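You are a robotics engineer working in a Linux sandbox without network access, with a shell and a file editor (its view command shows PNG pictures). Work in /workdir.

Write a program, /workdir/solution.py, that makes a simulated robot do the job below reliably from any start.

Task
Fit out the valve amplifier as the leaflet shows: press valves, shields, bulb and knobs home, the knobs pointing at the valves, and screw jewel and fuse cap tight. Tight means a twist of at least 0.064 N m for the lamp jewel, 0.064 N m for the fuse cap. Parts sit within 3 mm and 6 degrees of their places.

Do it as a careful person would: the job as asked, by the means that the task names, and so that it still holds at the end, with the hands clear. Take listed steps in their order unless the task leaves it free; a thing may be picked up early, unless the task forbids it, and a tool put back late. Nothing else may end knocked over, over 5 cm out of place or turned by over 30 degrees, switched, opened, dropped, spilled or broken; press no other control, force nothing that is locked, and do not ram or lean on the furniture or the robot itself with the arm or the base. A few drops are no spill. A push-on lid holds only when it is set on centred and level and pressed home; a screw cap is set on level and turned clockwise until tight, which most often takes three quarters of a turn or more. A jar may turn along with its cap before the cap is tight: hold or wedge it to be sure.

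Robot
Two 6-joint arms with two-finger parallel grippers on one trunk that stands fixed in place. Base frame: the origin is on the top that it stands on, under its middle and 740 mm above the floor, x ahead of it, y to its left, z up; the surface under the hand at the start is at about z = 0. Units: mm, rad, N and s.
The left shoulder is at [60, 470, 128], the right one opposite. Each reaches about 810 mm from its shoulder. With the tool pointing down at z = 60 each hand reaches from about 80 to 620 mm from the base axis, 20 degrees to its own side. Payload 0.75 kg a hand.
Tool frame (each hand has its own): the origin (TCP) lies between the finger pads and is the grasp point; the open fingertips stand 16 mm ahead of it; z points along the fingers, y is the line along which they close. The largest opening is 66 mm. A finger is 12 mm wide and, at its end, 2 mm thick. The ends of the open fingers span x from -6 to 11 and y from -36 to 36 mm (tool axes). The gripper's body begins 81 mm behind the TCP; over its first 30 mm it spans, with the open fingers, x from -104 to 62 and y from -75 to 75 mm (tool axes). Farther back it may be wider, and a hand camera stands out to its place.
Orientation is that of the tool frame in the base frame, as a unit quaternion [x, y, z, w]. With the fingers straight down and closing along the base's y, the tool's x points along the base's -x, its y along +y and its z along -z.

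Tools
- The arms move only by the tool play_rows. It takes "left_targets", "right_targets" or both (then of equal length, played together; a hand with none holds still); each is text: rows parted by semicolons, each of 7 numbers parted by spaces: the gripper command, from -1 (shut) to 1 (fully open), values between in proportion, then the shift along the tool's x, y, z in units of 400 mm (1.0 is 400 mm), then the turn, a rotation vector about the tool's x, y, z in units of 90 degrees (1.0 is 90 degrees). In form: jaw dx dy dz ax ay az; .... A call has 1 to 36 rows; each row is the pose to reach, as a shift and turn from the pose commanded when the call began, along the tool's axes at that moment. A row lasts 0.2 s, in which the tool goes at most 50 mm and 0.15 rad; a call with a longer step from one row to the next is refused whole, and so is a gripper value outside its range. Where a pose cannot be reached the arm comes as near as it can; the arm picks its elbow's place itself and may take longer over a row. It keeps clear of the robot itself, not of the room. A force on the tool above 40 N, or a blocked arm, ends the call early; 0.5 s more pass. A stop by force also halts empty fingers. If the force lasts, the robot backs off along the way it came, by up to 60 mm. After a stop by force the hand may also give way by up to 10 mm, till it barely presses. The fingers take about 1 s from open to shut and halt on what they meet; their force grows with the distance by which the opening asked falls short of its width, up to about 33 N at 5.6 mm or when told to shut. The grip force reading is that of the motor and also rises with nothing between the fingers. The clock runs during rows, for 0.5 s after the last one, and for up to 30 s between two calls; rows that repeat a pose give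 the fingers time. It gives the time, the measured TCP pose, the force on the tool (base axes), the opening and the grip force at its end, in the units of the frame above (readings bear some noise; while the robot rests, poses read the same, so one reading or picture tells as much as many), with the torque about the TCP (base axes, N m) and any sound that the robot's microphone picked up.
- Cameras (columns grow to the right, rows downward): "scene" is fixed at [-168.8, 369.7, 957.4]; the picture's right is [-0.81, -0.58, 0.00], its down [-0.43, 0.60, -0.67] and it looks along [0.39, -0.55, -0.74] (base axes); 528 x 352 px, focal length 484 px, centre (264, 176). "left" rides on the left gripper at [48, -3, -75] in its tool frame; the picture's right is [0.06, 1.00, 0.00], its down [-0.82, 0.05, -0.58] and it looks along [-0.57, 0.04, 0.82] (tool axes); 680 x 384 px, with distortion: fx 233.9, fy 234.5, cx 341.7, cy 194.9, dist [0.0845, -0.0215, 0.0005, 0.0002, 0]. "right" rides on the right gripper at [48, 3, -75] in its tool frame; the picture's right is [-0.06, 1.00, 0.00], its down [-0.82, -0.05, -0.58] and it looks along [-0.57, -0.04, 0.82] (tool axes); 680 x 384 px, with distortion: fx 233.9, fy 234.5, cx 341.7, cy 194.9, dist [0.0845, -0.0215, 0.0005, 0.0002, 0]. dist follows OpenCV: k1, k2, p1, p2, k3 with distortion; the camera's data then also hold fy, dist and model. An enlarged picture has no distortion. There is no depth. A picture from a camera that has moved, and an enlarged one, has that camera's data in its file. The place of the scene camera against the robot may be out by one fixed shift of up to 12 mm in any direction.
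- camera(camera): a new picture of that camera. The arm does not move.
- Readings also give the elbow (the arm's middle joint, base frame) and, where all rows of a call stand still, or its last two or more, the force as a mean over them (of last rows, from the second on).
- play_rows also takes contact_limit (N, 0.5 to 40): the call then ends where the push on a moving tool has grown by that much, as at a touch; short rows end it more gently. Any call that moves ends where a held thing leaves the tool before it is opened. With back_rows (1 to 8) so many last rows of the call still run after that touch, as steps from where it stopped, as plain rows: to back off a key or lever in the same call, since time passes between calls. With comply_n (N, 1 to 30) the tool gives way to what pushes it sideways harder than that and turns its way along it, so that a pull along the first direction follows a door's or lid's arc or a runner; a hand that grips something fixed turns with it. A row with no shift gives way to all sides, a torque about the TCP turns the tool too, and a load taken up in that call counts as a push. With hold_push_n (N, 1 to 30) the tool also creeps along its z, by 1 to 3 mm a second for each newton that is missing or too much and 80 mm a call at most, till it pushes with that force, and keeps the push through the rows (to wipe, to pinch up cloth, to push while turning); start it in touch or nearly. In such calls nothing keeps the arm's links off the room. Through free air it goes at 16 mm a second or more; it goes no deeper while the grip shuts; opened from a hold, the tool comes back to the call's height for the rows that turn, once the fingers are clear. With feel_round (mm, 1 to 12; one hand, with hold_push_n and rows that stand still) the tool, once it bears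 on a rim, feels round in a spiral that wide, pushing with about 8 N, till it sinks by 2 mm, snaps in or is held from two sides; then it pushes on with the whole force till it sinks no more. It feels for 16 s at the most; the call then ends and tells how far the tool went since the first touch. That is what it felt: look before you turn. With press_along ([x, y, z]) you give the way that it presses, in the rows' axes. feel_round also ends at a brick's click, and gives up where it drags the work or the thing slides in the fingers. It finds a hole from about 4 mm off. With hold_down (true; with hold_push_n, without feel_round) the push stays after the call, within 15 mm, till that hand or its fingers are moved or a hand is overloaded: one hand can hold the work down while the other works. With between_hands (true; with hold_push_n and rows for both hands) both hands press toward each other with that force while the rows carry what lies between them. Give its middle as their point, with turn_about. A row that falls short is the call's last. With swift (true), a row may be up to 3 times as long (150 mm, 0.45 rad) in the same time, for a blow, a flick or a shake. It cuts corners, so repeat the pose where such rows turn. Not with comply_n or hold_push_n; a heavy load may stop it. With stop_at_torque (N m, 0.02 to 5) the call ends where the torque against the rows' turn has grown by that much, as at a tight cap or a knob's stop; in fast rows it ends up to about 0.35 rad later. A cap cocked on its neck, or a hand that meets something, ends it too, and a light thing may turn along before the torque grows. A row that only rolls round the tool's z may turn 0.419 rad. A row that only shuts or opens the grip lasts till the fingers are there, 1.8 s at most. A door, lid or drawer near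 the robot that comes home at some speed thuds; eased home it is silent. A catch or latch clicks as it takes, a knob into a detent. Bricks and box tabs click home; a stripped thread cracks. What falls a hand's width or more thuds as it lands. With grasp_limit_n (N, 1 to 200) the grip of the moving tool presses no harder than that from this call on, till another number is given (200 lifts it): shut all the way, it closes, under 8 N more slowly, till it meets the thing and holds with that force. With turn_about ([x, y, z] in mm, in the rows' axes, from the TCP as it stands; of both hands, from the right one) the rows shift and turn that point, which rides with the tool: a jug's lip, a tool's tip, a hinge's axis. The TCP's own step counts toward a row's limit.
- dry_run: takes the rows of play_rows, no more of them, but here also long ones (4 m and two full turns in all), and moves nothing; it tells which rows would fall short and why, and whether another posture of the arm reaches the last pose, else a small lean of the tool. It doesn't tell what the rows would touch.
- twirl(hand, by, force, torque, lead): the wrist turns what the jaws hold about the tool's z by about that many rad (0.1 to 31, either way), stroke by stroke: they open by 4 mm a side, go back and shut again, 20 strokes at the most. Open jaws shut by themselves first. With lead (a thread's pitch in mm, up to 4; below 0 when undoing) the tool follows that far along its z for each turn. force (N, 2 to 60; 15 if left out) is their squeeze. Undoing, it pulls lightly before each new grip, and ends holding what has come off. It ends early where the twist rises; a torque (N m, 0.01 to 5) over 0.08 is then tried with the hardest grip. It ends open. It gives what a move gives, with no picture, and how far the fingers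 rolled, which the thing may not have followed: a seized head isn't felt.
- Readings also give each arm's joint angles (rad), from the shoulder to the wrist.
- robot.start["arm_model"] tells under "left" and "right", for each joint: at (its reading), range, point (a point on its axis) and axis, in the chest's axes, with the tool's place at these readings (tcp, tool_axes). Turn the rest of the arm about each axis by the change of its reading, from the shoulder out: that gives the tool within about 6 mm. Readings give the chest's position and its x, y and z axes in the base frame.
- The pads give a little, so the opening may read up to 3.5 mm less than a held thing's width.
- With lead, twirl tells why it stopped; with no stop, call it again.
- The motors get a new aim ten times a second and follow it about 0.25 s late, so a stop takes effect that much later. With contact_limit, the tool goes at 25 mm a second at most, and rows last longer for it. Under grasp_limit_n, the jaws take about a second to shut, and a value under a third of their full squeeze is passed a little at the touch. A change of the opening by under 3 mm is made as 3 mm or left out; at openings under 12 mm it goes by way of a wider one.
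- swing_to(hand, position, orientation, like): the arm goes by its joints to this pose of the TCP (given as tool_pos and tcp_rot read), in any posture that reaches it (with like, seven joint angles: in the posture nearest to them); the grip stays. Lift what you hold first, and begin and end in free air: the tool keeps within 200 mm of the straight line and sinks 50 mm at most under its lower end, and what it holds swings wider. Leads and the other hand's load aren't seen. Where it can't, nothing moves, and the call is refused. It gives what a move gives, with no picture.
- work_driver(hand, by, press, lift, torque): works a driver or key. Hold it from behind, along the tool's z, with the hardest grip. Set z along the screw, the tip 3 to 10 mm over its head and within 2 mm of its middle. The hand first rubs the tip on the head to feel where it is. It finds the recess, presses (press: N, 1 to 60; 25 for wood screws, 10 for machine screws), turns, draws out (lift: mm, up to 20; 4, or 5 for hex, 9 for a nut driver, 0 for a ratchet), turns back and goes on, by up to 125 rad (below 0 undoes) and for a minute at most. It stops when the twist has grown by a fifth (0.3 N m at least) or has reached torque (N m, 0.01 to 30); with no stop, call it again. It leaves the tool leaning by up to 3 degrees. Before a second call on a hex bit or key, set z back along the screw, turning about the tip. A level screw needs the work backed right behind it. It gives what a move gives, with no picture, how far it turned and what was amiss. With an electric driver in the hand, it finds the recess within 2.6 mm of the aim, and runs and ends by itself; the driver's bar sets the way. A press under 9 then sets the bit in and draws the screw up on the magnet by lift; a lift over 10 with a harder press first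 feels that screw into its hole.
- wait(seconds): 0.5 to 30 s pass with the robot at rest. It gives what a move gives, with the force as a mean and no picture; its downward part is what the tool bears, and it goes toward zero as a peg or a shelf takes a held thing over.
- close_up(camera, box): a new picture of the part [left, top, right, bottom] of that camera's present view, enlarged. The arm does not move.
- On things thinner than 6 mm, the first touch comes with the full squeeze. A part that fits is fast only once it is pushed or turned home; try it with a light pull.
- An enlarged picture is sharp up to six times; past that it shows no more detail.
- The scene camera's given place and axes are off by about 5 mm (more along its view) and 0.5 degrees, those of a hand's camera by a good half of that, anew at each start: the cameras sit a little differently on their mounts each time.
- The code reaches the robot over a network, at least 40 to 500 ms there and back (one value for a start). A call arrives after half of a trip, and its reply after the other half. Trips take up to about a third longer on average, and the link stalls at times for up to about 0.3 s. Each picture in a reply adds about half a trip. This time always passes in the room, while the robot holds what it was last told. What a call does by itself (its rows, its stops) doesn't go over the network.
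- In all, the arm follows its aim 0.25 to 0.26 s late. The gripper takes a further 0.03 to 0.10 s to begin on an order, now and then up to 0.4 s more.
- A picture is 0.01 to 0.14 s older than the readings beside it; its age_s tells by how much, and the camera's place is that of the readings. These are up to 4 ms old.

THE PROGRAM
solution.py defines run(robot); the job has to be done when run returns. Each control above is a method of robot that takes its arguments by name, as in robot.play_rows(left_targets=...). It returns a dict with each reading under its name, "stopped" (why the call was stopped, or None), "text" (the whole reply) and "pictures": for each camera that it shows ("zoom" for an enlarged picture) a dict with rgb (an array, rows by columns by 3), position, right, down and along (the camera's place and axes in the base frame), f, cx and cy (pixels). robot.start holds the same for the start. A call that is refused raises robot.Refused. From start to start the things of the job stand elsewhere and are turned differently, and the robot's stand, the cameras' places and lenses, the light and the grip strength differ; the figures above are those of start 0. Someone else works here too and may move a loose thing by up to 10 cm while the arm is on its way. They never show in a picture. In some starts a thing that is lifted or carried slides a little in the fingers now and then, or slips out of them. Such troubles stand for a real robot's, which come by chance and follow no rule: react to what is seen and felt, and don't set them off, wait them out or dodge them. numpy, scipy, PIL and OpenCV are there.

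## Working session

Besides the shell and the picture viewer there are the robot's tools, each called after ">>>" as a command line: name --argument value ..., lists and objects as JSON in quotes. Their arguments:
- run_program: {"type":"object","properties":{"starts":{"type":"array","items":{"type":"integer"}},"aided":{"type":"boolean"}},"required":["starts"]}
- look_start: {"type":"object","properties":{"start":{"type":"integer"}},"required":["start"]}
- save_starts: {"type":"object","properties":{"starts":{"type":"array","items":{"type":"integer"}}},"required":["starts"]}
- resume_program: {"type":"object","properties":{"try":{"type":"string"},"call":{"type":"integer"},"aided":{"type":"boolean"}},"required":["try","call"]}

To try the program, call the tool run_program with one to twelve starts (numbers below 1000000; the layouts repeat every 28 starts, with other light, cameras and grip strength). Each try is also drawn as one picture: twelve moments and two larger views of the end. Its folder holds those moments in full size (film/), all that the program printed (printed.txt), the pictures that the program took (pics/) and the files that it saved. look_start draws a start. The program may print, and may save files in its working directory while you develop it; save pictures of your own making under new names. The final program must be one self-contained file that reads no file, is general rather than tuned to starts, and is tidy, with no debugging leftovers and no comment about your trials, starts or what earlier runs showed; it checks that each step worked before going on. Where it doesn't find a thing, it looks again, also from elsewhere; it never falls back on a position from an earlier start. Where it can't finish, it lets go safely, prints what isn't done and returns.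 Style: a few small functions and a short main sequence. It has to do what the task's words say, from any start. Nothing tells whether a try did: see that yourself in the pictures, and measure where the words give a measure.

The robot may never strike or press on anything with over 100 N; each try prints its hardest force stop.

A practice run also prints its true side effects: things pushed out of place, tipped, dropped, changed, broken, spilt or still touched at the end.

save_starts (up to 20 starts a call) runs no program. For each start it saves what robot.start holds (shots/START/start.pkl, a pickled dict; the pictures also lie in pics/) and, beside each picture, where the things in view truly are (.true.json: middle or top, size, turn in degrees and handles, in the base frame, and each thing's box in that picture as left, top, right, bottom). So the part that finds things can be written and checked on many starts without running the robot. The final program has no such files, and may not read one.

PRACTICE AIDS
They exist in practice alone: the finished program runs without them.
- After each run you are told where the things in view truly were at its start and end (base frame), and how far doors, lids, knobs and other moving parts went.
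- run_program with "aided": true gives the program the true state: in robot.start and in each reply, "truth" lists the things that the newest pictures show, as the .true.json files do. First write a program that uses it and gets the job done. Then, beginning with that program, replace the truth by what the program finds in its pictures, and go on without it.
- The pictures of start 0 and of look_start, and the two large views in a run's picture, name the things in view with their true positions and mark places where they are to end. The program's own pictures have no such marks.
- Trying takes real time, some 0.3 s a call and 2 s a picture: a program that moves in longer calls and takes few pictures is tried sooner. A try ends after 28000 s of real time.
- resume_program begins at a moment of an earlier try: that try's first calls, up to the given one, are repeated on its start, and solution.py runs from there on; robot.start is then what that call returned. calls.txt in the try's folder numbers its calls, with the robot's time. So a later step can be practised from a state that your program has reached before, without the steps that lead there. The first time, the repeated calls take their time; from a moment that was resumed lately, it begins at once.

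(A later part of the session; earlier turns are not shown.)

```bash
cd /workdir; cat src/a_base.py src/b_models.py src/c_vision.py
```

```text
"""Fits out the valve amplifier with the right arm and its hand camera.

Lengths are in mm. Places are given in the chassis frame: its origin lies on the chassis top in the
row of sockets, x runs from the front panel to the valves, y along the row and z up. A stance is
(x, y, z, yaw, pitch): where the working point of the hand is, and how the hand is turned and leans
outward, in degrees.
"""
import re
from dataclasses import dataclass

import cv2
import numpy as np
from numpy.linalg import inv, norm
from scipy.optimize import least_squares
from scipy.spatial.transform import Rotation


class Trouble(Exception):
    """A step that could not be done."""


# ---------------------------------------------------------------- geometry

def pose_of(turn=(0, 0, 0), shift=(0, 0, 0)):
    """The 4x4 pose with this rotation vector and translation."""
    pose = np.eye(4)
    pose[:3, :3], pose[:3, 3] = cv2.Rodrigues(np.array(turn, float))[0], shift
    return pose


def pose_from_axes(axes, position):
    return pose_of(Rotation.from_matrix(np.transpose(axes)).as_rotvec(), position)


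def turn_of(pose):
    return Rotation.from_matrix(pose[:3, :3]).as_rotvec()


def apply(pose, points):
    return np.asarray(points, float) @ pose[:3, :3].T + pose[:3, 3]


def heading(vector):
    return np.degrees(np.arctan2(vector[1], vector[0]))


def wrap(degrees):
    return (degrees + 180) % 360 - 180


def upright(position, yaw=0):
    return pose_of((0, 0, np.radians(yaw)), position)


def tool_pose(stance, tip):
    """The pose of the tool whose point tip is at the stance."""
    lean = pose_of((0, np.radians(180 - stance[4]), 0))
    return upright(stance[:3], stance[3]) @ lean @ pose_of(shift=-np.asarray(tip))


def stance_of(tool, tip):
    return np.r_[apply(tool, tip), heading(tool[:3, 1]) - 90, np.degrees(np.arctan2(-tool[2, 0], -tool[2, 2]))]


def raised(stance, height):
    return stance + np.array([0, 0, height, 0, 0])


# ---------------------------------------------------------------- what things look like
# An edge list has one row for each point: place, tangent (the inside lies to its left) and the
# weights on red, green and blue by which the inside exceeds the outside.

LIGHT, DARK = np.full(3, 1 / 3), np.full(3, -1 / 3)
REDDER, YELLOWER, BLUER = (0.6, -1, 0), (0.5, 0.7, -1), (-1.5, -1.5, 3)
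SILVER, MICA, GLASS, SMOKE = (170, 165, 155), (110, 103, 93), (170, 158, 140), (112, 98, 80)
SLATE, BLACK = (54, 52, 50), (46, 38, 29)
RUBY, BROWN, CREAM = (173, 46, 44), (80, 47, 24), (200, 188, 148)

TABLE = -51.5
SMALL_SOCKETS = [(0, 126), (0, 80), (0, 34)]
LARGE_SOCKETS = [(0, -18), (0, -70), (0, -124)]
SHAFTS = [(-56.1, y) for y in (128, 84, 40, -4, -48)]
PILOT, FUSE_HOLDER = (-56.1, -91), (-56.1, -133)


def arc(centre, radius, count, colour, first=0, last=360):
    angles = np.radians(np.linspace(first, last, count, endpoint=False))
    cos, sin, flat = np.cos(angles), np.sin(angles), np.zeros(count)
    return np.c_[centre + radius * np.c_[cos, sin, flat], -sin, cos, flat, np.tile(colour, (count, 1))]


def line(start, end, count, colour):
    way = np.subtract(end, start)
    points = start + (np.arange(count)[:, None] + 0.5) / count * way
    return np.c_[points, np.tile(np.r_[way / norm(way), colour], (count, 1))]


def chassis_edges():
    """Socket rims and flanges, the red panel, the shafts with their marks and the lamp holder."""
    edges = [arc((*PILOT, 11), 9.6, 24, LIGHT)]
    for sockets, height, rim, flange in ((SMALL_SOCKETS, 9.4, 10.65, 15.6), (LARGE_SOCKETS, 15.4, 16.05, 20.15)):
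        for socket in sockets:
            edges += [arc((*socket, height), rim, 40, LIGHT), arc((*socket, 0.8), flange, 16, BLUER, 90, 270)]
    panel = [(-29.1, -151.7, 0), (-29.1, 151.7, 0), (-78.8, 151.7, 0), (-78.8, -151.7, 0)]
    edges += [line(panel[k - 1], panel[k], (20, 100)[k % 2], REDDER) for k in range(4)]
    for x, y in SHAFTS:
        edges += [arc((x, y, 12.5), 3, 8, YELLOWER, -90, 90),
                  line((-36, y + 0.4, 0), (-31, y + 0.4, 0), 5, DARK),
                  line((-31, y - 0.4, 0), (-36, y - 0.4, 0), 5, DARK)]
    return np.concatenate(edges)


def finger_edges(opening):
    """The outer side, the end and the inner side of both fingers, in the tool frame."""
    sides = [((16.12, 19.6, -23.77), (8.52, 4.4, 12.52), 24), ((7.79, -0.09, 16), (0.6, -0.14, 16), 4),
             ((-2.43, 0.1, 12.71), (-22.04, 5.67, -39.89), 30)]
    finger = np.concatenate([line(*side, DARK) for side in sides])
    finger[:, 1] += opening / 2
    return np.r_[finger, finger * (1, -1, 1, -1, 1, -1, 1, 1, 1)]


def lathe(*profile):
    """The points of a convex round solid, from (height, radius) pairs."""
    return np.concatenate([arc((0, 0, z), radius, 36, LIGHT)[:, :3] for z, radius in profile])


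def prism(half_plan, *heights):
    """The points of a convex solid that is mirrored about its x axis."""
    return np.array([(x, side * y, z) for x, y in half_plan for side in (1, -1) for z in heights], float)


@dataclass(eq=False)
class Kind:
    """A kind of part. Its own frame has the origin in the middle of its foot."""
    name: str
    places: list      # where on the chassis the parts go
    lookout: tuple    # the stance from which its stock is seen
    foot: float       # height of the foot over the table while it is in stock
    radius: float
    height: float
    grasp: float      # height of the pads' middle over the foot
    width: float      # the opening that a good grip reads
    entry: float      # height of the foot when it first meets its place
    home: float       # height of the foot when it is in, before any screwing
    fixing: str       # "snap", "drop" or "screw"
    solids: list      # (points, colour) from the top down; one with no colour only hides the rest
    force: float = 7  # newtons that it is pressed with at the most
    drag: float = 0   # newtons that it may take to lead it in
    hole: float = 0   # width of the hole in its top
    pointed: bool = False

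    @property
    def gape(self):
        """How far the fingers open to take it."""
        return self.width + (17 if self.pointed else 13)

    @property
    def pitch(self):
        """The lean of the hand that suits it best."""
        return 20 if self.fixing == "screw" else 0

    @property
    def depth(self):
        return self.entry - self.home

    @property
    def tall(self):
        """Whether a push on its foot easily swivels it between the fingers."""
        return self.height > 50

    def swivel(self, lean, turn=0):
        """Its motion when it leans and turns by these angles about the point between the pads."""
        return pose_of((0, lean, turn), (0, 0, self.grasp)) @ pose_of(shift=(0, 0, -self.grasp))


OVER_TRAY, OVER_BOARD, OVER_KNOBS = (-70, 105, 210, 90, 25), (5, -135, 250, -90, 18), (-205, -5, 240, 0, 5)
OCTAL_MICA, OCTAL_BASE = lathe((44.5, 13.6)), lathe((14.5, 15.6), (35, 16))

KINDS = [
    Kind("small valve", SMALL_SOCKETS, OVER_TRAY, 13, 10.5, 59, 23, 19.2, 9.4, 0.7, "snap", [
        (lathe((47.8, 10.4), (53, 8.9), (56, 6), (57, 2)), SILVER), (lathe((40, 9.3)), MICA),
        (lathe((9.5, 10.4), (47.5, 10.4)), SMOKE)], force=24, drag=13),
    Kind("shield", SMALL_SOCKETS, OVER_BOARD, 8, 12.9, 64, 45, 23.8, 60, 0, "snap", [
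        (lathe((64, 6.9)), BLACK), (lathe((64, 12.9)), SILVER)], force=30, drag=3, hole=16),
    Kind("power valve", LARGE_SOCKETS[:2], OVER_TRAY, 6, 16, 86, 48, 27.6, 15.4, 0, "snap", [
        (lathe((76.5, 14.6), (82.6, 12.6), (86, 4)), SILVER), (lathe((46, 11), (70, 13.6)), None),
        (OCTAL_MICA, MICA), (OCTAL_BASE, BLACK)], force=30, drag=10),
    Kind("rectifier", LARGE_SOCKETS[2:], OVER_TRAY, 6, 18.5, 101, 60, 35.4, 15.4, 0, "snap", [
        (lathe((92.3, 13.5), (98.7, 11), (101, 4)), SILVER), (lathe((46, 11), (86, 13)), None),
        (OCTAL_MICA, MICA), (OCTAL_BASE, BROWN)], force=30, drag=10),
    Kind("bulb", [PILOT], OVER_BOARD, 8, 5, 27, 20, 8.7, 11, -1.5, "snap", [
        (lathe((14.1, 4.7), (17.2, 5.2), (23.6, 5.1), (27.2, 3.1)), GLASS), (lathe((10.8, 6)), BROWN)], force=22),
    Kind("jewel", [PILOT], OVER_BOARD, 8, 10.3, 24, 13, 19.8, 25.5, 12, "screw", [
        (lathe((16.7, 8.6), (18.7, 8.7), (23.5, 5.3), (24, 1)), RUBY)]),
    Kind("fuse", [FUSE_HOLDER], OVER_BOARD, 8, 3.1, 32, 26, 5.1, 17, -1.8, "drop", [
        (lathe((31.6, 3.1), (32, 2.5)), SILVER), (lathe((11, 3), (31.4, 3)), GLASS)]),
    Kind("fuse cap", [FUSE_HOLDER], OVER_BOARD, 8, 9.5, 18, 12, 17.7, 30, 19.5, "screw", [
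        (lathe((18, 9.5)), SLATE), (lathe((1, 9.4), (18, 9.5)), BLACK)]),
    Kind("knob", SHAFTS, OVER_KNOBS, 0, 19, 16, 12.5, 10.3, 12.5, 3.4, "snap", [
        (prism([(1, 0.5), (17.4, 0.5)], 16), BLACK),
        (prism([(-12.7, 4), (-1, 5.4), (3, 5.3), (18.7, 1.1)], 1, 15.5), CREAM),
        (lathe((0, 10), (4.2, 10)), CREAM)], force=26, drag=5, pointed=True),
]


# ---------------------------------------------------------------- seeing

def tone(colours):
    """Colours in a space where brightness counts for less than hue."""
    logs = np.log(colours + 10)
    return logs - 0.7 * logs.mean(-1, keepdims=True)


class Picture:
    """A picture from the hand camera. Points are given to it in the camera's frame."""

    def __init__(self, shot, joints, opening):
        self.colours = cv2.GaussianBlur(shot["rgb"].astype(np.float32), (0, 0), 0.7)
        self.focal = np.array([shot["f"], shot.get("fy", shot["f"])])
        self.centre = np.array([shot["cx"], shot["cy"]]) - 0.5
        self.distortion = shot.get("dist", (0, 0))[:2]
        self.joints, self.opening = joints, opening
        self.camera = np.eye(4)

    def project(self, points):
        flat = points[..., :2] / np.maximum(points[..., 2:], 1)
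        squared = np.minimum(flat[..., :1] ** 2 + flat[..., 1:] ** 2, 2.8)
        bend = 1 + self.distortion[0] * squared + self.distortion[1] * squared ** 2
        return flat * bend * self.focal + self.centre

    def sample(self, pixels):
        """Colours at a 2-D array of pixels; NaN where nothing can be seen."""
        return cv2.remap(self.colours, pixels.astype(np.float32), None, cv2.INTER_LINEAR, borderValue=[np.nan] * 3)

    def hide(self, points):
        hull = cv2.convexHull(self.project(points).astype(np.int32))
        cv2.fillConvexPoly(self.colours, hull, [np.nan] * 3)

    def trace(self, edges, pose):
        """The pixels of the edges of a thing at this pose, and their outward normals."""
        pixels = self.project(apply(pose, edges[:, :3]))
        along = self.project(apply(pose, edges[:, :3] + 0.05 * edges[:, 3:6])) - pixels
        return pixels, np.c_[-along[:, 1], along[:, 0]] / (norm(along, axis=1)[:, None] + 1e-12)

    def steps(self, edges, pose, reach, least):
        """The strongest colour step within reach pixels across each edge point, where there is one."""
        pixels, normals = self.trace(edges, pose)
        offsets = np.arange(-reach - 1.5, reach + 1.51, 0.5)
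        across = pixels[:, None] + offsets[:, None] * normals[:, None]
        along = (normals[:, ::-1] * (1, -1))[:, None]
        colours = sum(self.sample(across + k * along) for k in (-1.2, 0, 1.2)) / 3
        profile = np.einsum("nsc,nc->ns", colours, edges[:, 6:])
        drop = profile[:, :-4] - profile[:, 4:]
        best = np.clip(np.nan_to_num(drop).argmax(1), 1, drop.shape[1] - 2)
        before, peak, after = (drop[np.arange(len(best)), best + k] for k in (-1, 0, 1))
        fraction = np.clip(0.5 * (before - after) / np.minimum(before - 2 * peak + after, -1e-6), -1, 1)
        found = (peak > least) & (peak >= before) & (peak >= after)
        spots = pixels + (offsets[best + 2] + fraction / 2)[:, None] * normals
        return edges[found, :3], spots[found], normals[found]

    def outline(self, kind, pose, count):
        """The visible outline of a part at this pose, as an edge list with colours for weights."""
        edges, covers = [], []
        for points, colour in kind.solids:
            pixels = self.project(apply(pose, points)).astype(np.float32)
            hull = cv2.convexHull(pixels, clockwise=True, returnPoints=False)[:, 0]
            if colour is not None:
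                ring = np.r_[hull, hull[0]]
                run = np.r_[0, np.cumsum(norm(np.diff(pixels[ring], axis=0), axis=1))]
                at = (np.arange(count) + 0.5) / count * run[-1]
                side = np.searchsorted(run, at) - 1
                way = points[ring[side + 1]] - points[ring[side]]
                places = points[ring[side]] + way * ((at - run[side]) / np.diff(run)[side])[:, None]
                seen = [all(cv2.pointPolygonTest(cover, tuple(pixel), True) < -1 for cover in covers)
                        for pixel in self.project(apply(pose, places))]
                edges.append(np.c_[places, way / norm(way, axis=1)[:, None], np.tile(colour, (count, 1))][seen])
            covers.append(pixels[hull])
        return np.concatenate(edges)

    def likeness(self, kind, pose, shifts=((0, 0, 0),), slack=0.0):
        """How well (up to 1) a part shows at each shift along its own axes, give or take slack mm."""
        pose = inv(self.camera) @ pose
        edges = self.outline(kind, pose, 32)
        gap = max(1.5, slack * self.focal[0] / max(pose[2, 3], 1)) * self.trace(edges, pose)[1]
        pixels = self.project(apply(pose, edges[:, :3]) + (shifts @ pose[:3, :3].T)[:, None])
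        wanted = tone(edges[:, 6:]).astype(np.float32)
        inside, outside = (norm(tone(self.sample(pixels + side * gap)) - wanted, axis=2) for side in (-1, 1))
        return np.nan_to_num(np.clip((outside - inside) / (0.05 + inside / 2), -1, 1)).mean(1)

    def crispness(self, kind, pose):
        """How much (up to 1) of a part's outline lies on sharp edges, whatever their colours."""
        pose = inv(self.camera) @ pose
        pixels, normals = self.trace(self.outline(kind, pose, 32), pose)
        gap = max(1.5, 0.4 * self.focal[0] / pose[2, 3]) * normals
        tones = tone(self.sample(pixels + np.multiply.outer((-3, -1, 1, 3), gap)))
        inner, across, outer = norm(np.diff(tones, axis=0), axis=2)
        sharp = np.clip((across - np.minimum(inner, outer)) / 0.08, -1, 1)
        return np.nansum(sharp) / max(np.isfinite(sharp).sum(), len(sharp) / 2)

    def contrasts(self, kind, pose):
        """The outline of a part, weighted by how its colours differ from what lies around it."""
        edges = self.outline(kind, pose, 64)
        pixels, normals = self.trace(edges, pose)
        around = self.sample((pixels + 1.5 * self.focal[0] / pose[2, 3] * normals)[None])[0]
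        edges[:, 6:] = (edges[:, 6:] - around) / (norm(edges[:, 6:] - around, axis=1)[:, None] + 1)
        return edges


def fit(views, place, spread, reaches, least=8):
    """Finds the parameters for which a thing at place(parameters) lies on the edges in the pictures.

    views are pairs of a picture and a function that gives the edge list for a pose; spread is the
    parameters' prior spread about zero. Returns them, their covariance and how many points agree.
    """
    spread = np.array(spread, float)
    values = np.zeros(len(spread))
    for reach in reaches:
        poses = [place(values + change) for change in np.r_[[0 * spread], np.diag(1e-3 * spread)]]
        errors = []
        for picture, shape in views:
            points, spots, normals = picture.steps(shape(poses[0]), poses[0], reach, least)
            errors.append([((picture.project(apply(pose, points)) - spots) * normals).sum(1) for pose in poses])
        errors = np.concatenate(errors, axis=1)
        error, slope = errors[0], (errors[1:] - errors[0]).T / 1e-3
        step, scale = np.zeros(len(spread)), max(reach / 3, 0.4)
        for soft in (1.5, 1.5, 1, 1, 1, 1):
            weight = 1 / (1 + ((error + slope @ step) / (scale * soft)) ** 2) ** 2 / (2 * scale) ** 2
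            normal = slope.T @ (weight[:, None] * slope) + np.eye(len(spread))
            step = -np.linalg.solve(normal, slope.T @ (weight * error) + values / spread)
        values = values + step * spread
    return values, inv(normal) * np.outer(spread, spread), np.sum(np.abs(error + slope @ step) < 0.7)


def grid(*spans):
    """All combinations of the values from -extent to extent, for each (extent, step)."""
    axes = [step * np.arange(-round(extent / step), round(extent / step) + 1) for extent, step in spans]
    return np.stack(np.meshgrid(*axes, indexing="ij"), -1).reshape(-1, len(axes))


def score_of(match):
    return match[0]


def search(picture, kind, pose, shifts, turns, slack):
    """The best match among these shifts and turns from the pose: (likeness, pose)."""
    turns = turns if kind.pointed else [0]
    scores = np.array([picture.likeness(kind, pose @ upright((0, 0, 0), turn), shifts, slack) for turn in turns])
    turn, shift = np.unravel_index(scores.argmax(), scores.shape)
    return scores.max(), pose @ upright((0, 0, 0), turns[turn]) @ pose_of(shift=shifts[shift])


def refine(picture, kind, pose, spread, lean=1e-4):
    """Fits a part from near this pose: (likeness, pose). It may shift by about spread mm along its axes and lean."""
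    def moved(values):
        return pose @ pose_of(shift=values[:3]) @ kind.swivel(values[3], values[4] * kind.pointed)

    to_camera = inv(picture.camera)
    pixel = picture.focal[0] / apply(to_camera @ pose, (0, 0, kind.grasp))[2]
    reaches = np.maximum(pixel * np.array([1.5, 1, 0.6, 0.4, 0.3]), 1.2)
    views = [(picture, lambda seen: picture.contrasts(kind, seen))]
    best = moved(fit(views, lambda values: to_camera @ moved(values), (*spread, lean, 0.2), reaches)[0])
    return picture.likeness(kind, best, slack=0.4)[0], best


def best_match(picture, kind, guesses, spread, lean=1e-4):
    """The best of the fits from these poses: (likeness plus crispness, pose)."""
    matches = [refine(picture, kind, guess, spread, lean) for guess in guesses]
    return max(((likeness + picture.crispness(kind, pose), pose) for likeness, pose in matches), key=score_of)


def sightings(picture, kind, foot):
    """Parts of this kind anywhere on the table in view, the likeliest first: (likeness, pose)."""
    cells = grid((330, 30), (420, 30), (0, 1)) + (-45, 0, TABLE + foot)
    pixels = picture.project(apply(inv(picture.camera), cells))
    in_view = (np.abs(pixels - (340, 192)) < (360, 212)).all(1)
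    on_chassis = (np.abs(cells[:, :2]) < (70, 145)).all(1)
    cells, shifts = cells[in_view & ~on_chassis], grid((15, 2), (15, 2), (0, 1))
    rough = [search(picture, kind, upright(cell), shifts, range(0, 360, 30), 1.5) for cell in cells]
    found = []
    for _, pose in sorted(rough, key=score_of, reverse=True)[:4 * len(kind.places) + 4]:
        pose = search(picture, kind, pose, grid((10, 1), (10, 1), (0, 1)), range(-30, 211, 15), 0.7)[1]
        found.append(refine(picture, kind, pose, (2, 2, 0.1)))
    kept = []
    for likeness, pose in sorted(found, key=score_of, reverse=True):
        if all(norm(pose[:2, 3] - other[:2, 3]) > 20 for _, other in kept):
            kept.append((likeness, pose))
    return kept


def red_panel(picture):
    """The rough pose of the chassis, from its red panel seen in plan."""
    plan = grid((300, 2), (400, 2), (0, 1)) + (380, -220, -TABLE)
    pixels = picture.project(apply(inv(picture.camera), plan)).reshape(301, 401, 2)
    red, green, blue = picture.sample(pixels).transpose(2, 0, 1)
    mask = ((red > 1.45 * green + 3) & (green < 1.3 * blue + 3)).astype(np.float32)
    matches = []
    for yaw in range(-40, 41, 2):
        local = apply(upright((0, 0, 0), -yaw), grid((170, 2), (170, 2), (0, 1)))
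        beyond = (np.abs(local[:, :2]) - (25, 152)).max(1).reshape(171, 171)
        panel, border = beyond < 0, (beyond > 0) & (beyond < 14)
        score = cv2.filter2D(mask, -1, panel / panel.sum() - border / border.sum(), borderType=cv2.BORDER_CONSTANT)
        matches.append((score.max(), upright(plan[score.argmax()], yaw) @ pose_of(shift=(54, 0, 0))))
    return max(matches, key=score_of)
```

```bash
cd /workdir; cat src/d_arm.py src/e_cal.py src/f_plan.py
```

```text
# ---------------------------------------------------------------- the arm

JOINTS = [0, 1, 3, 4, 5, 6]                        # the readings that belong to real joints
STIFFNESS = np.array([70, 270, 270, 55, 120, 20])  # N m a radian
PADS, FINGERTIPS, WRIST = np.array([3.0, 0, 12]), (3.5, 0, 16), (0, 0, -200)
REACH = 595                                        # from the shoulder to the wrist
MOST_PITCH = 40                                    # a greater lean straightens the wrist
CLEAR = 124                                        # the height at which the hand passes over everything
FINGER = np.array([(-1.2, -0.3, 16), (7.8, -0.3, 16), (-1.2, 3.5, 16), (8.3, 3.5, 16),
                   (-26, 6.7, -50), (18.2, 6.7, -34), (19, 25, -34), (-26, 30, -50)])


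class Kinematics:
    def __init__(self, start):
        model = start["arm_model"]["right"]
        chest = pose_from_axes(start["chest axes"], start["chest position"])
        axes = np.array(model["axis"])[JOINTS] @ chest[:3, :3].T
        self.axes = axes / norm(axes, axis=1)[:, None]
        self.points = apply(chest, np.array(model["point"])[JOINTS])
        self.at, self.limits = np.array(model["at"])[JOINTS], np.array(model["range"])[JOINTS]
        self.tool = chest @ pose_from_axes(model["tool_axes"], model["tcp"])

    def forward(self, joints):
        """The tool's pose and Jacobian."""
        pose, axes, points = np.eye(4), [], []
        for axis, point, angle in zip(self.axes, self.points, joints - self.at):
            axes.append(pose[:3, :3] @ axis)
            points.append(apply(pose, point))
            pose = pose @ pose_of(axis * angle, point) @ pose_of(shift=-point)
        pose = pose @ self.tool
        return pose, np.r_[np.cross(axes, pose[:3, 3] - points).T, np.transpose(axes)]

    def inverse(self, goal, joints):
        """The joint angles near these that put the tool at the goal."""
        for _ in range(60):
            pose, jacobian = self.forward(joints)
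            error = np.r_[goal[:3, 3] - pose[:3, 3], 200 * turn_of(goal @ inv(pose))]
            if norm(error) < 0.01:
                break
            jacobian[3:] *= 200
            step = np.linalg.solve(jacobian.T @ jacobian + 25 * np.eye(6), jacobian.T @ error)
            joints = np.clip(joints + step * min(1, 0.4 / np.abs(step).max()), *self.limits.T)
        return joints


class Arm:
    """The right arm, moved by where it truly is rather than by where it reads."""

    def __init__(self, robot):
        self.robot, self.kinematics = robot, Kinematics(robot.start)
        self.chassis = np.eye(4)       # the chassis frame in the base frame
        self.offsets = np.zeros(6)     # true joint angles less their readings
        self.hand = pose_of(shift=(0, -0.3, -1.2))  # the true tool frame in that of the joints' model
        self.tip, self.jaw = PADS, 1.0
        self.sounds = []
        self.sense = np.zeros(6)       # the way that each joint turned last
        self.trim = np.zeros(3)        # the shift that makes up for the arm's error at this place
        self.read(robot.start)
        self.forget_goal()
        self.adrift = False            # whether a stop has changed the commanded pose
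        self.lens = robot.start["pictures"]["right"]
        self.read_mount = self.mount = inv(self.reading) @ self.camera_reading(self.lens)

    @staticmethod
    def camera_reading(shot):
        return pose_from_axes([shot["right"], shot["down"], shot["along"]], shot["position"])

    def read(self, reply):
        self.reading = pose_of(Rotation.from_quat(reply["right_tcp_rot"]).as_rotvec(), reply["right_tool_pos"])
        self.joints = self.kinematics.inverse(self.reading, np.array(reply["right_joint angles"])[JOINTS])
        self.opening, self.stopped = reply["right_opening"], reply.get("stopped")
        self.force, self.twist = reply["right_contact_force"][2], reply["right_torque"][2]
        self.sounds += re.findall(r"\w+", " ".join(re.findall("heard: (.*)", reply.get("text", ""))))

    def snapped(self):
        """Whether a snap was heard and no pop after it."""
        return [sound for sound in self.sounds if sound in ("snap", "pop")][-1:] == ["snap"]

    def forget_goal(self):
        self.command, self.goal, self.push = self.reading, self.stance(), 0

    def tool(self, joints):
        """The tool's true pose at these joint readings."""
        return inv(self.chassis) @ self.kinematics.forward(joints + self.offsets)[0] @ self.hand

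    def stance(self):
        return self.unwound(stance_of(self.tool(self.joints), self.tip))

    def shoulder(self):
        return apply(inv(self.chassis), self.kinematics.points[1])

    def unwound(self, stance):
        """The same stance, with its yaw within half a turn of the way that the arm points."""
        way = heading(stance[:3] - self.shoulder())
        return np.r_[stance[:3], way + wrap(stance[3] - way), stance[4]]

    def within_reach(self, stance):
        """The stance, drawn toward the shoulder as far as the arm's length demands."""
        wrist = apply(tool_pose(stance, self.tip), WRIST) - self.shoulder()
        share = min(1, np.sqrt(REACH ** 2 - wrist[2] ** 2) / norm(wrist[:2]))
        return stance + np.r_[(share - 1) * wrist[:2], 0, 0, 0]

    def work_at(self, tip):
        """Makes this point of the tool frame the one that stances refer to."""
        self.goal = np.r_[apply(tool_pose(self.goal, self.tip), tip), self.goal[3:]]
        self.tip = np.array(tip, float)

    def play(self, poses, **options):
        """Plays tool poses, as they read."""
        for first in range(0, len(poses), 36):
            batch = poses[first:first + 36]
            steps = [inv(self.command) @ pose for pose in batch]
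            rows = [np.r_[self.jaw, step[:3, 3] / 400, turn_of(step) / (np.pi / 2)] for step in steps]
            text = ";".join(" ".join(f"{value:.5f}" for value in row) for row in rows)
            self.read(self.robot.play_rows(right_targets=text, **options))
            self.command = batch[-1]
            if self.stopped:
                self.forget_goal()
                self.adrift = True
                break

    def feel(self):
        """Bears down lightly and feels round for a hole."""
        self.play([self.command] * 3, hold_push_n=5, feel_round=4, press_along=(-self.command[2, :3]).tolist())
        self.forget_goal()
        self.adrift = True

    def grip(self, opening):
        self.jaw = np.clip(opening / 33 - 1, -1, 1)
        self.play([self.command])

    def aim(self, joints, push):
        """The pose to command so that the soft joints come to these readings and push down.

        Friction and weight leave each joint off its aim by some thousandths of a radian, by the way it turned last.
        """
        tool, jacobian = self.kinematics.forward(joints)
        lag_forward = np.array([-1, 2.5, 0, -1.5, -3, -2]) / 1000
        lag_back = np.array([1, -0.088 * jacobian[2, 1] - 8.6, 18, 1.5, 3, 2]) / 1000
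        lag = (lag_forward + lag_back) / 2 + self.sense * (lag_forward - lag_back) / 2
        lever = (jacobian[2] + np.cross(jacobian[3:].T, tool[:3, :3] @ self.tip)[:, 2]) / 1000
        return self.kinematics.forward(joints - lag - lever * push / STIFFNESS)[0]

    def move(self, goal, step=30, push=0, rest=0, **options):
        """Goes straight to a stance in rows of step mm, to end pushing down with push newtons."""
        def joints_for(stance, near):
            pose = self.chassis @ tool_pose(self.within_reach(stance), self.tip) @ inv(self.hand)
            return self.kinematics.inverse(pose, near + self.offsets) - self.offsets

        goal = np.array(goal, float)
        way = goal - self.goal
        count = int(np.ceil(max(norm(way[:3]) / step, norm(way[3:]) / 6, abs(push - self.push) / 5, 1)))
        joints, poses = joints_for(self.goal, self.joints), [self.command]
        for share in np.arange(1, count + 1) / count:
            joints, before = joints_for(self.goal + share * way, joints), joints
            self.sense = np.clip(self.sense + (joints - before) / 0.001, -1, 1)
            trim = pose_of(shift=self.chassis[:3, :3] @ self.trim)
            poses += rows_between(poses[-1], trim @ self.aim(joints, self.push + share * (push - self.push)))
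        self.goal, self.push = goal, push
        self.play(poses[1:] + poses[-1:] * rest, **options)

    def anchor(self):
        """Makes the robot's commanded pose known again, by naming it outright."""
        position, turn = self.command[:3, 3].tolist(), Rotation.from_matrix(self.command[:3, :3]).as_quat().tolist()
        posture = np.insert(self.joints, 2, 0).tolist()
        self.read(self.robot.swing_to(hand="right", position=position, orientation=turn, like=posture))
        self.adrift = False

    def travel(self, goal):
        """Rises clear of everything and goes over a stance."""
        self.trim = np.zeros(3)
        if self.goal[2] < CLEAR - 5:
            self.move(raised(self.goal, CLEAR - self.goal[2]))
        if self.adrift:
            self.anchor()
        self.move(raised(np.array(goal, float), max(0, CLEAR - goal[2])), rest=1)

    def lower(self, goal, *heights):
        """Comes down through these heights over a stance, trimming away the error at each."""
        for height in heights:
            self.move(raised(goal, height), step=15)
            self.trim = self.trim + (raised(goal, height) - self.stance())[:3] * (0.7, 0.7, 0.5)

    def look(self, box=None):
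        """A picture of the whole view or of a box in it, with the fingers left in."""
        if box is None:
            shot = self.robot.camera(camera="right")["pictures"]["right"]
        else:
            shot = self.robot.close_up(camera="right", box=[int(edge) for edge in box])["pictures"]["zoom"]
        joints = self.kinematics.inverse(self.camera_reading(shot) @ inv(self.read_mount), self.joints)
        picture = Picture(shot, joints, self.opening)
        picture.camera = self.tool(joints) @ self.mount
        return picture

    def look_past_fingers(self, box):
        picture = self.look(box)
        for side in (1, -1):
            picture.hide(apply(inv(self.mount), (FINGER + (0, self.opening / 2, 0)) * (1, side, 1)))
        return picture

    def look_at(self, kind, pose, margin):
        """An enlarged picture of a part at this pose and of margin mm around it."""
        corners = grid(*[(kind.radius + margin,) * 2] * 2, (kind.height / 2,) * 2) + (0, 0, kind.height / 2)
        corners = apply(inv(self.tool(self.joints) @ self.mount) @ pose, corners)
        pixels = Picture(self.lens, self.joints, self.opening).project(corners)
        half = np.array([680, 384]) * np.clip(np.max(np.ptp(pixels, axis=0) / (1360, 768)), 0.1, 0.5)
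        middle = np.clip((pixels.min(0) + pixels.max(0)) / 2, half, (680, 384) - half)
        return self.look_past_fingers(np.r_[middle - half, middle + half])


def rows_between(start, end):
    """Poses from start to end, no farther apart than a row can go."""
    turn, shift = turn_of(end @ inv(start)), end[:3, 3] - start[:3, 3]
    count = int(max(norm(shift) / 46, norm(turn) / 0.14)) + 1
    return [pose_of(turn * share, start[:3, 3] + shift * share) @ pose_of(turn_of(start))
            for share in np.arange(1, count + 1) / count]


# ---------------------------------------------------------------- calibration

PIVOT = pose_of(shift=(0, 0, 100))  # a point ahead of the camera, about which its errors are reckoned


def find_mount(arm):
    """Finds where the camera sits on the hand, from the dark fingers against the wall."""
    arm.move((266, -527, 287, -50, 35), rest=1)
    views = []
    for opening in (66, 22, 44):
        arm.grip(opening)
        views.append((arm.look(), lambda _, edges=finger_edges(arm.opening): edges))
    arm.grip(66)

    def mount(values):
        return pose_of(values[:3], arm.read_mount[:3, 3] + values[3:]) @ pose_of(turn_of(arm.read_mount))

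    spread, reaches = [0.006] * 3 + [5] * 3, (30, 25, 20, 12, 6, 3, 2, 1.2)
    values, _, agree = fit(views, lambda values: inv(mount(values)), spread, reaches, 15)
    if agree < 120:
        raise Trouble("the fingers were not found in the hand camera")
    arm.mount = mount(values)


def find_chassis(arm):
    """Finds the chassis roughly and returns the picture that showed it."""
    for x, y in ((330, -240), (260, -200), (380, -300)):
        arm.move((x, y, 314, 0, 0), rest=1)
        picture = arm.look()
        score, chassis = red_panel(picture)
        if score > 0.3:
            arm.chassis = chassis
            arm.forget_goal()
            return picture
    raise Trouble("the chassis was not found")


def sight(picture, expected, extent):
    """Fits the chassis from first guesses up to extent mm off: (its pose from PIVOT, covariance, points that agree)."""
    edges, fits = chassis_edges(), []
    for x, y, roll in grid((extent, 12), (extent, 12), (extent / 170, 0.07)):
        guess = pose_of((0, 0, roll), (x, y, 0)) @ expected
        values, covariance, agree = fit([(picture, lambda _: edges)], lambda v: PIVOT @ pose_of(v[:3], v[3:]) @ guess,
                                        [0.05] * 3 + [9] * 3, (12, 9, 7, 5, 3, 2, 1.5, 1.2))
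        fits.append((pose_of(values[:3], values[3:]) @ guess, covariance, agree))
    return max(fits, key=lambda result: result[2])


def calibrate(arm):
    """Finds the chassis and the joints' offsets together, from views of the chassis from all round."""
    find_mount(arm)
    picture = find_chassis(arm)
    chassis, hand, sights = arm.chassis, arm.hand, []
    spread = np.array([0.1, 20, 20, 10, 0.002, 0.01, 0.01, 0.05, 0.03, 0.05] + [0.003] * 3 + [0.3] * 3)

    def misfit(scaled):
        values = scaled * spread
        arm.chassis = chassis @ pose_of((0, 0, values[0]), values[1:4])
        arm.offsets, arm.hand = values[4:10], hand @ arm.mount @ pose_of(values[10:13], values[13:]) @ inv(arm.mount)
        errors = [(weight, inv(seen @ arm.tool(joints) @ arm.mount @ PIVOT)) for joints, seen, weight in sights]
        return np.concatenate([scaled] + [weight @ np.r_[turn_of(error), error[:3, 3]] for weight, error in errors])

    scaled = np.zeros(len(spread))
    for stance in (None, (-25, -70, 134, -45, 0), (-142, -60, 116, 0, 30), (-77, -34, 115, 60, 25),
                   (-20, 30, 134, 80, 0), (-30, 70, 94, 10, 0), (-30, -60, 94, 0, 0)):
        if stance:
            arm.move(stance, rest=1)
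            picture = arm.look()
        expected = inv(arm.tool(picture.joints) @ arm.mount @ PIVOT)
        seen, covariance, agree = sight(picture, expected, 12 if len(sights) < 4 else 0)
        if agree >= 200:
            weight = np.linalg.cholesky(inv(2 * covariance + np.diag([0.0008] * 3 + [0.15] * 3) ** 2)).T
            sights.append((picture.joints, seen, weight))
            scaled = least_squares(misfit, scaled, loss="soft_l1", f_scale=2, max_nfev=8).x
            misfit(scaled)
            arm.goal = arm.stance()
    if len(sights) < 5:
        raise Trouble("the chassis was not seen well enough to work on it")


# ---------------------------------------------------------------- room for the hand

class Bench:
    """Where the parts are: (kind, pose) for the loose ones and for those that are fitted."""

    def __init__(self):
        self.loose, self.fitted = [], []
        self.tried = []  # the stances in which the hand has gone for parts

    def wanted(self, kind):
        return len(kind.places) - sum(other is kind for other, _ in self.fitted)

    def missing(self, kind):
        return self.wanted(kind) - sum(other is kind for other, _ in self.loose)

    def obstacles(self, but):
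        """Rounded boxes (x, y, half length, half width, rounding, top) for all that is not at but."""
        boxes = [(0, 0, 78, 151, 2, 0), (58, -75, 16, 39, 2, 48), (58, 71, 14, 29, 2, 38), (58, 131, 0, 0, 13, 48),
                 (-86, 117, 9, 16, 2, TABLE + 4), (-86, -117, 9, 16, 2, TABLE + 4)]
        for kind, pose in self.loose + self.fitted:
            if norm(pose[:2, 3] - but[:2]) > 8:
                discs = ((-7, 6.5), (0, 7), (8, 5), (15, 4)) if kind.pointed else ((0, kind.radius),)
                boxes += [(*apply(pose, (x, 0, 0))[:2], 0, 0, radius, pose[2, 3] + kind.height) for x, radius in discs]
        # The leaflet leans back behind the chassis, but not where a part stands.
        right = max([-330] + [pose[1, 3] + 50 for _, pose in self.loose if pose[0, 3] > 110 and pose[1, 3] < 0])
        for x in range(115, 260, 15):
            boxes.append((x + 100, (330 + right) / 2, 98, (330 - right) / 2, 2, TABLE + 1.8 * (x - 100)))
        return np.array(boxes)


def hand_points(opening):
    """Points on the fingers, their rail, the camera and the motor block, in the tool frame."""
    points = [grid((22, 22), (79, 8), (0, 1)) + (0, 0, -73), grid((11, 11), (18, 9), (0, 1)) + (53, 0, -73),
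              grid((27, 9), (32, 8), (0, 1)) + (-88, 0, -97)]
    for back in range(0, 90, 8):
        outside, half = min(2 + 0.42 * back, 26), min(4.5 + 0.38 * back, 29)
        middle = (3 - 0.05 * back, (opening + outside) / 2, 16 - back)
        section = grid((half, half / 2), (outside / 2, outside / 2), (0, 1)) + middle
        points += [section, section * (1, -1, 1)]
    return np.concatenate(points)


def clearance(arm, stance, hand, obstacles):
    """The hand's gap to the obstacles and the arm's base at a stance, or less where the arm is near its limits."""
    tool = tool_pose(stance, PADS)
    points = apply(tool, hand)[:, None]
    outside = np.maximum(np.abs(points[..., :2] - obstacles[:, :2]) - obstacles[:, 2:4], 0)
    beside, over = norm(outside, axis=2) - obstacles[:, 4], points[..., 2] - obstacles[:, 5]
    gap = np.where(over > 0, np.hypot(np.maximum(beside, 0), over), beside).min()
    wrist = apply(tool, WRIST) - arm.shoulder()
    to_base = norm((points - arm.shoulder())[..., :2], axis=2).min() - 86
    stretch, fold = REACH + 5 - norm(wrist + (0, 0, 55)), norm(wrist[:2] * (1, 0.63)) - 120
    return min(gap, to_base, stretch, fold, 165 - abs(wrap(stance[3] - heading(wrist))))


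def stances(arm, bench, kind, foot, yaws, pitch, opening):
    """(clearance, stance) for gripping a part that has its foot here, for each yaw."""
    hand, obstacles = hand_points(opening), bench.obstacles(foot)
    height = kind.grasp + kind.pointed * abs(pitch) / 15  # leaning fingers must still clear a knob's skirt
    options = [arm.unwound(np.r_[foot + (0, 0, height), yaw, pitch]) for yaw in yaws]
    return [(clearance(arm, stance, hand, obstacles), stance) for stance in options]


def plan(arm, bench, kind, pose, place):
    """The roomiest and plainest way to take a part and to fit it: (merit, clearance, stance) for each."""
    def best(foot, yaws, pitch, opening, pointer):
        merits = []
        for gap, stance in stances(arm, bench, kind, foot, yaws, pitch, opening):
            awkward = abs(stance[3] - heading(foot - arm.shoulder())) / 50 + abs(pitch - kind.pitch) / 15
            askew = kind.pointed * abs(wrap(2 * (stance[3] - pointer))) / 20
            failed = sum(norm((stance - other) / (10, 10, 10, 25, 8)) < 1 for other in bench.tried)
            merits.append((min(gap, 7) + 3 * min(gap - 3, 0) - awkward - askew - 2 * failed, gap, stance))
        return max(merits, key=score_of)

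    all_round, pointer = np.arange(0, 360, 10), heading(pose[:3, 0])
    along_pointer = [(pointer + flip + np.arange(-40, 41, 10), [flip]) for flip in (0, 180)]
    ways = along_pointer if kind.pointed else [(all_round, all_round)]
    pairs = [(best(pose[:3, 3], taking, pitch, kind.gape, pointer),
              best(np.r_[place, kind.home], fitting, pitch, kind.width + 9, 0))
             for pitch in range(-10, MOST_PITCH + 1, 10) for taking, fitting in ways]
    return max(pairs, key=lambda pair: pair[0][0] + pair[1][0])


def free_spot(arm, bench, kind, yaw, pitch):
    """The place on the table before the chassis with the most room to stand a part on."""
    def room(spot):
        gap = stances(arm, bench, kind, spot, [yaw], pitch, kind.gape)[0][0]
        return min([gap + 45, 60] + [norm(spot - pose[:3, 3]) for _, pose in bench.loose])

    return max(grid((30, 30), (90, 30), (0, 1)) + (-180, 0, TABLE), key=room)


def sweep(arm, bench, kind, place, pitch):
    """The widest free stroke for screwing at a place: its first and last yaw."""
    yaws = heading(np.r_[place, 0] - arm.shoulder()) + np.arange(-100, 101, 5)
    free = [gap > 3 for gap, _ in stances(arm, bench, kind, np.r_[place, kind.home - 3], yaws, pitch, kind.width + 7)]
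    spans = [(last - first, yaws[last], yaws[first]) for last in range(len(yaws)) for first in range(last)
             if all(free[first:last + 1])]
    if not spans:
        raise Trouble("there is no room to turn it")
    return max(spans)[1:]
```

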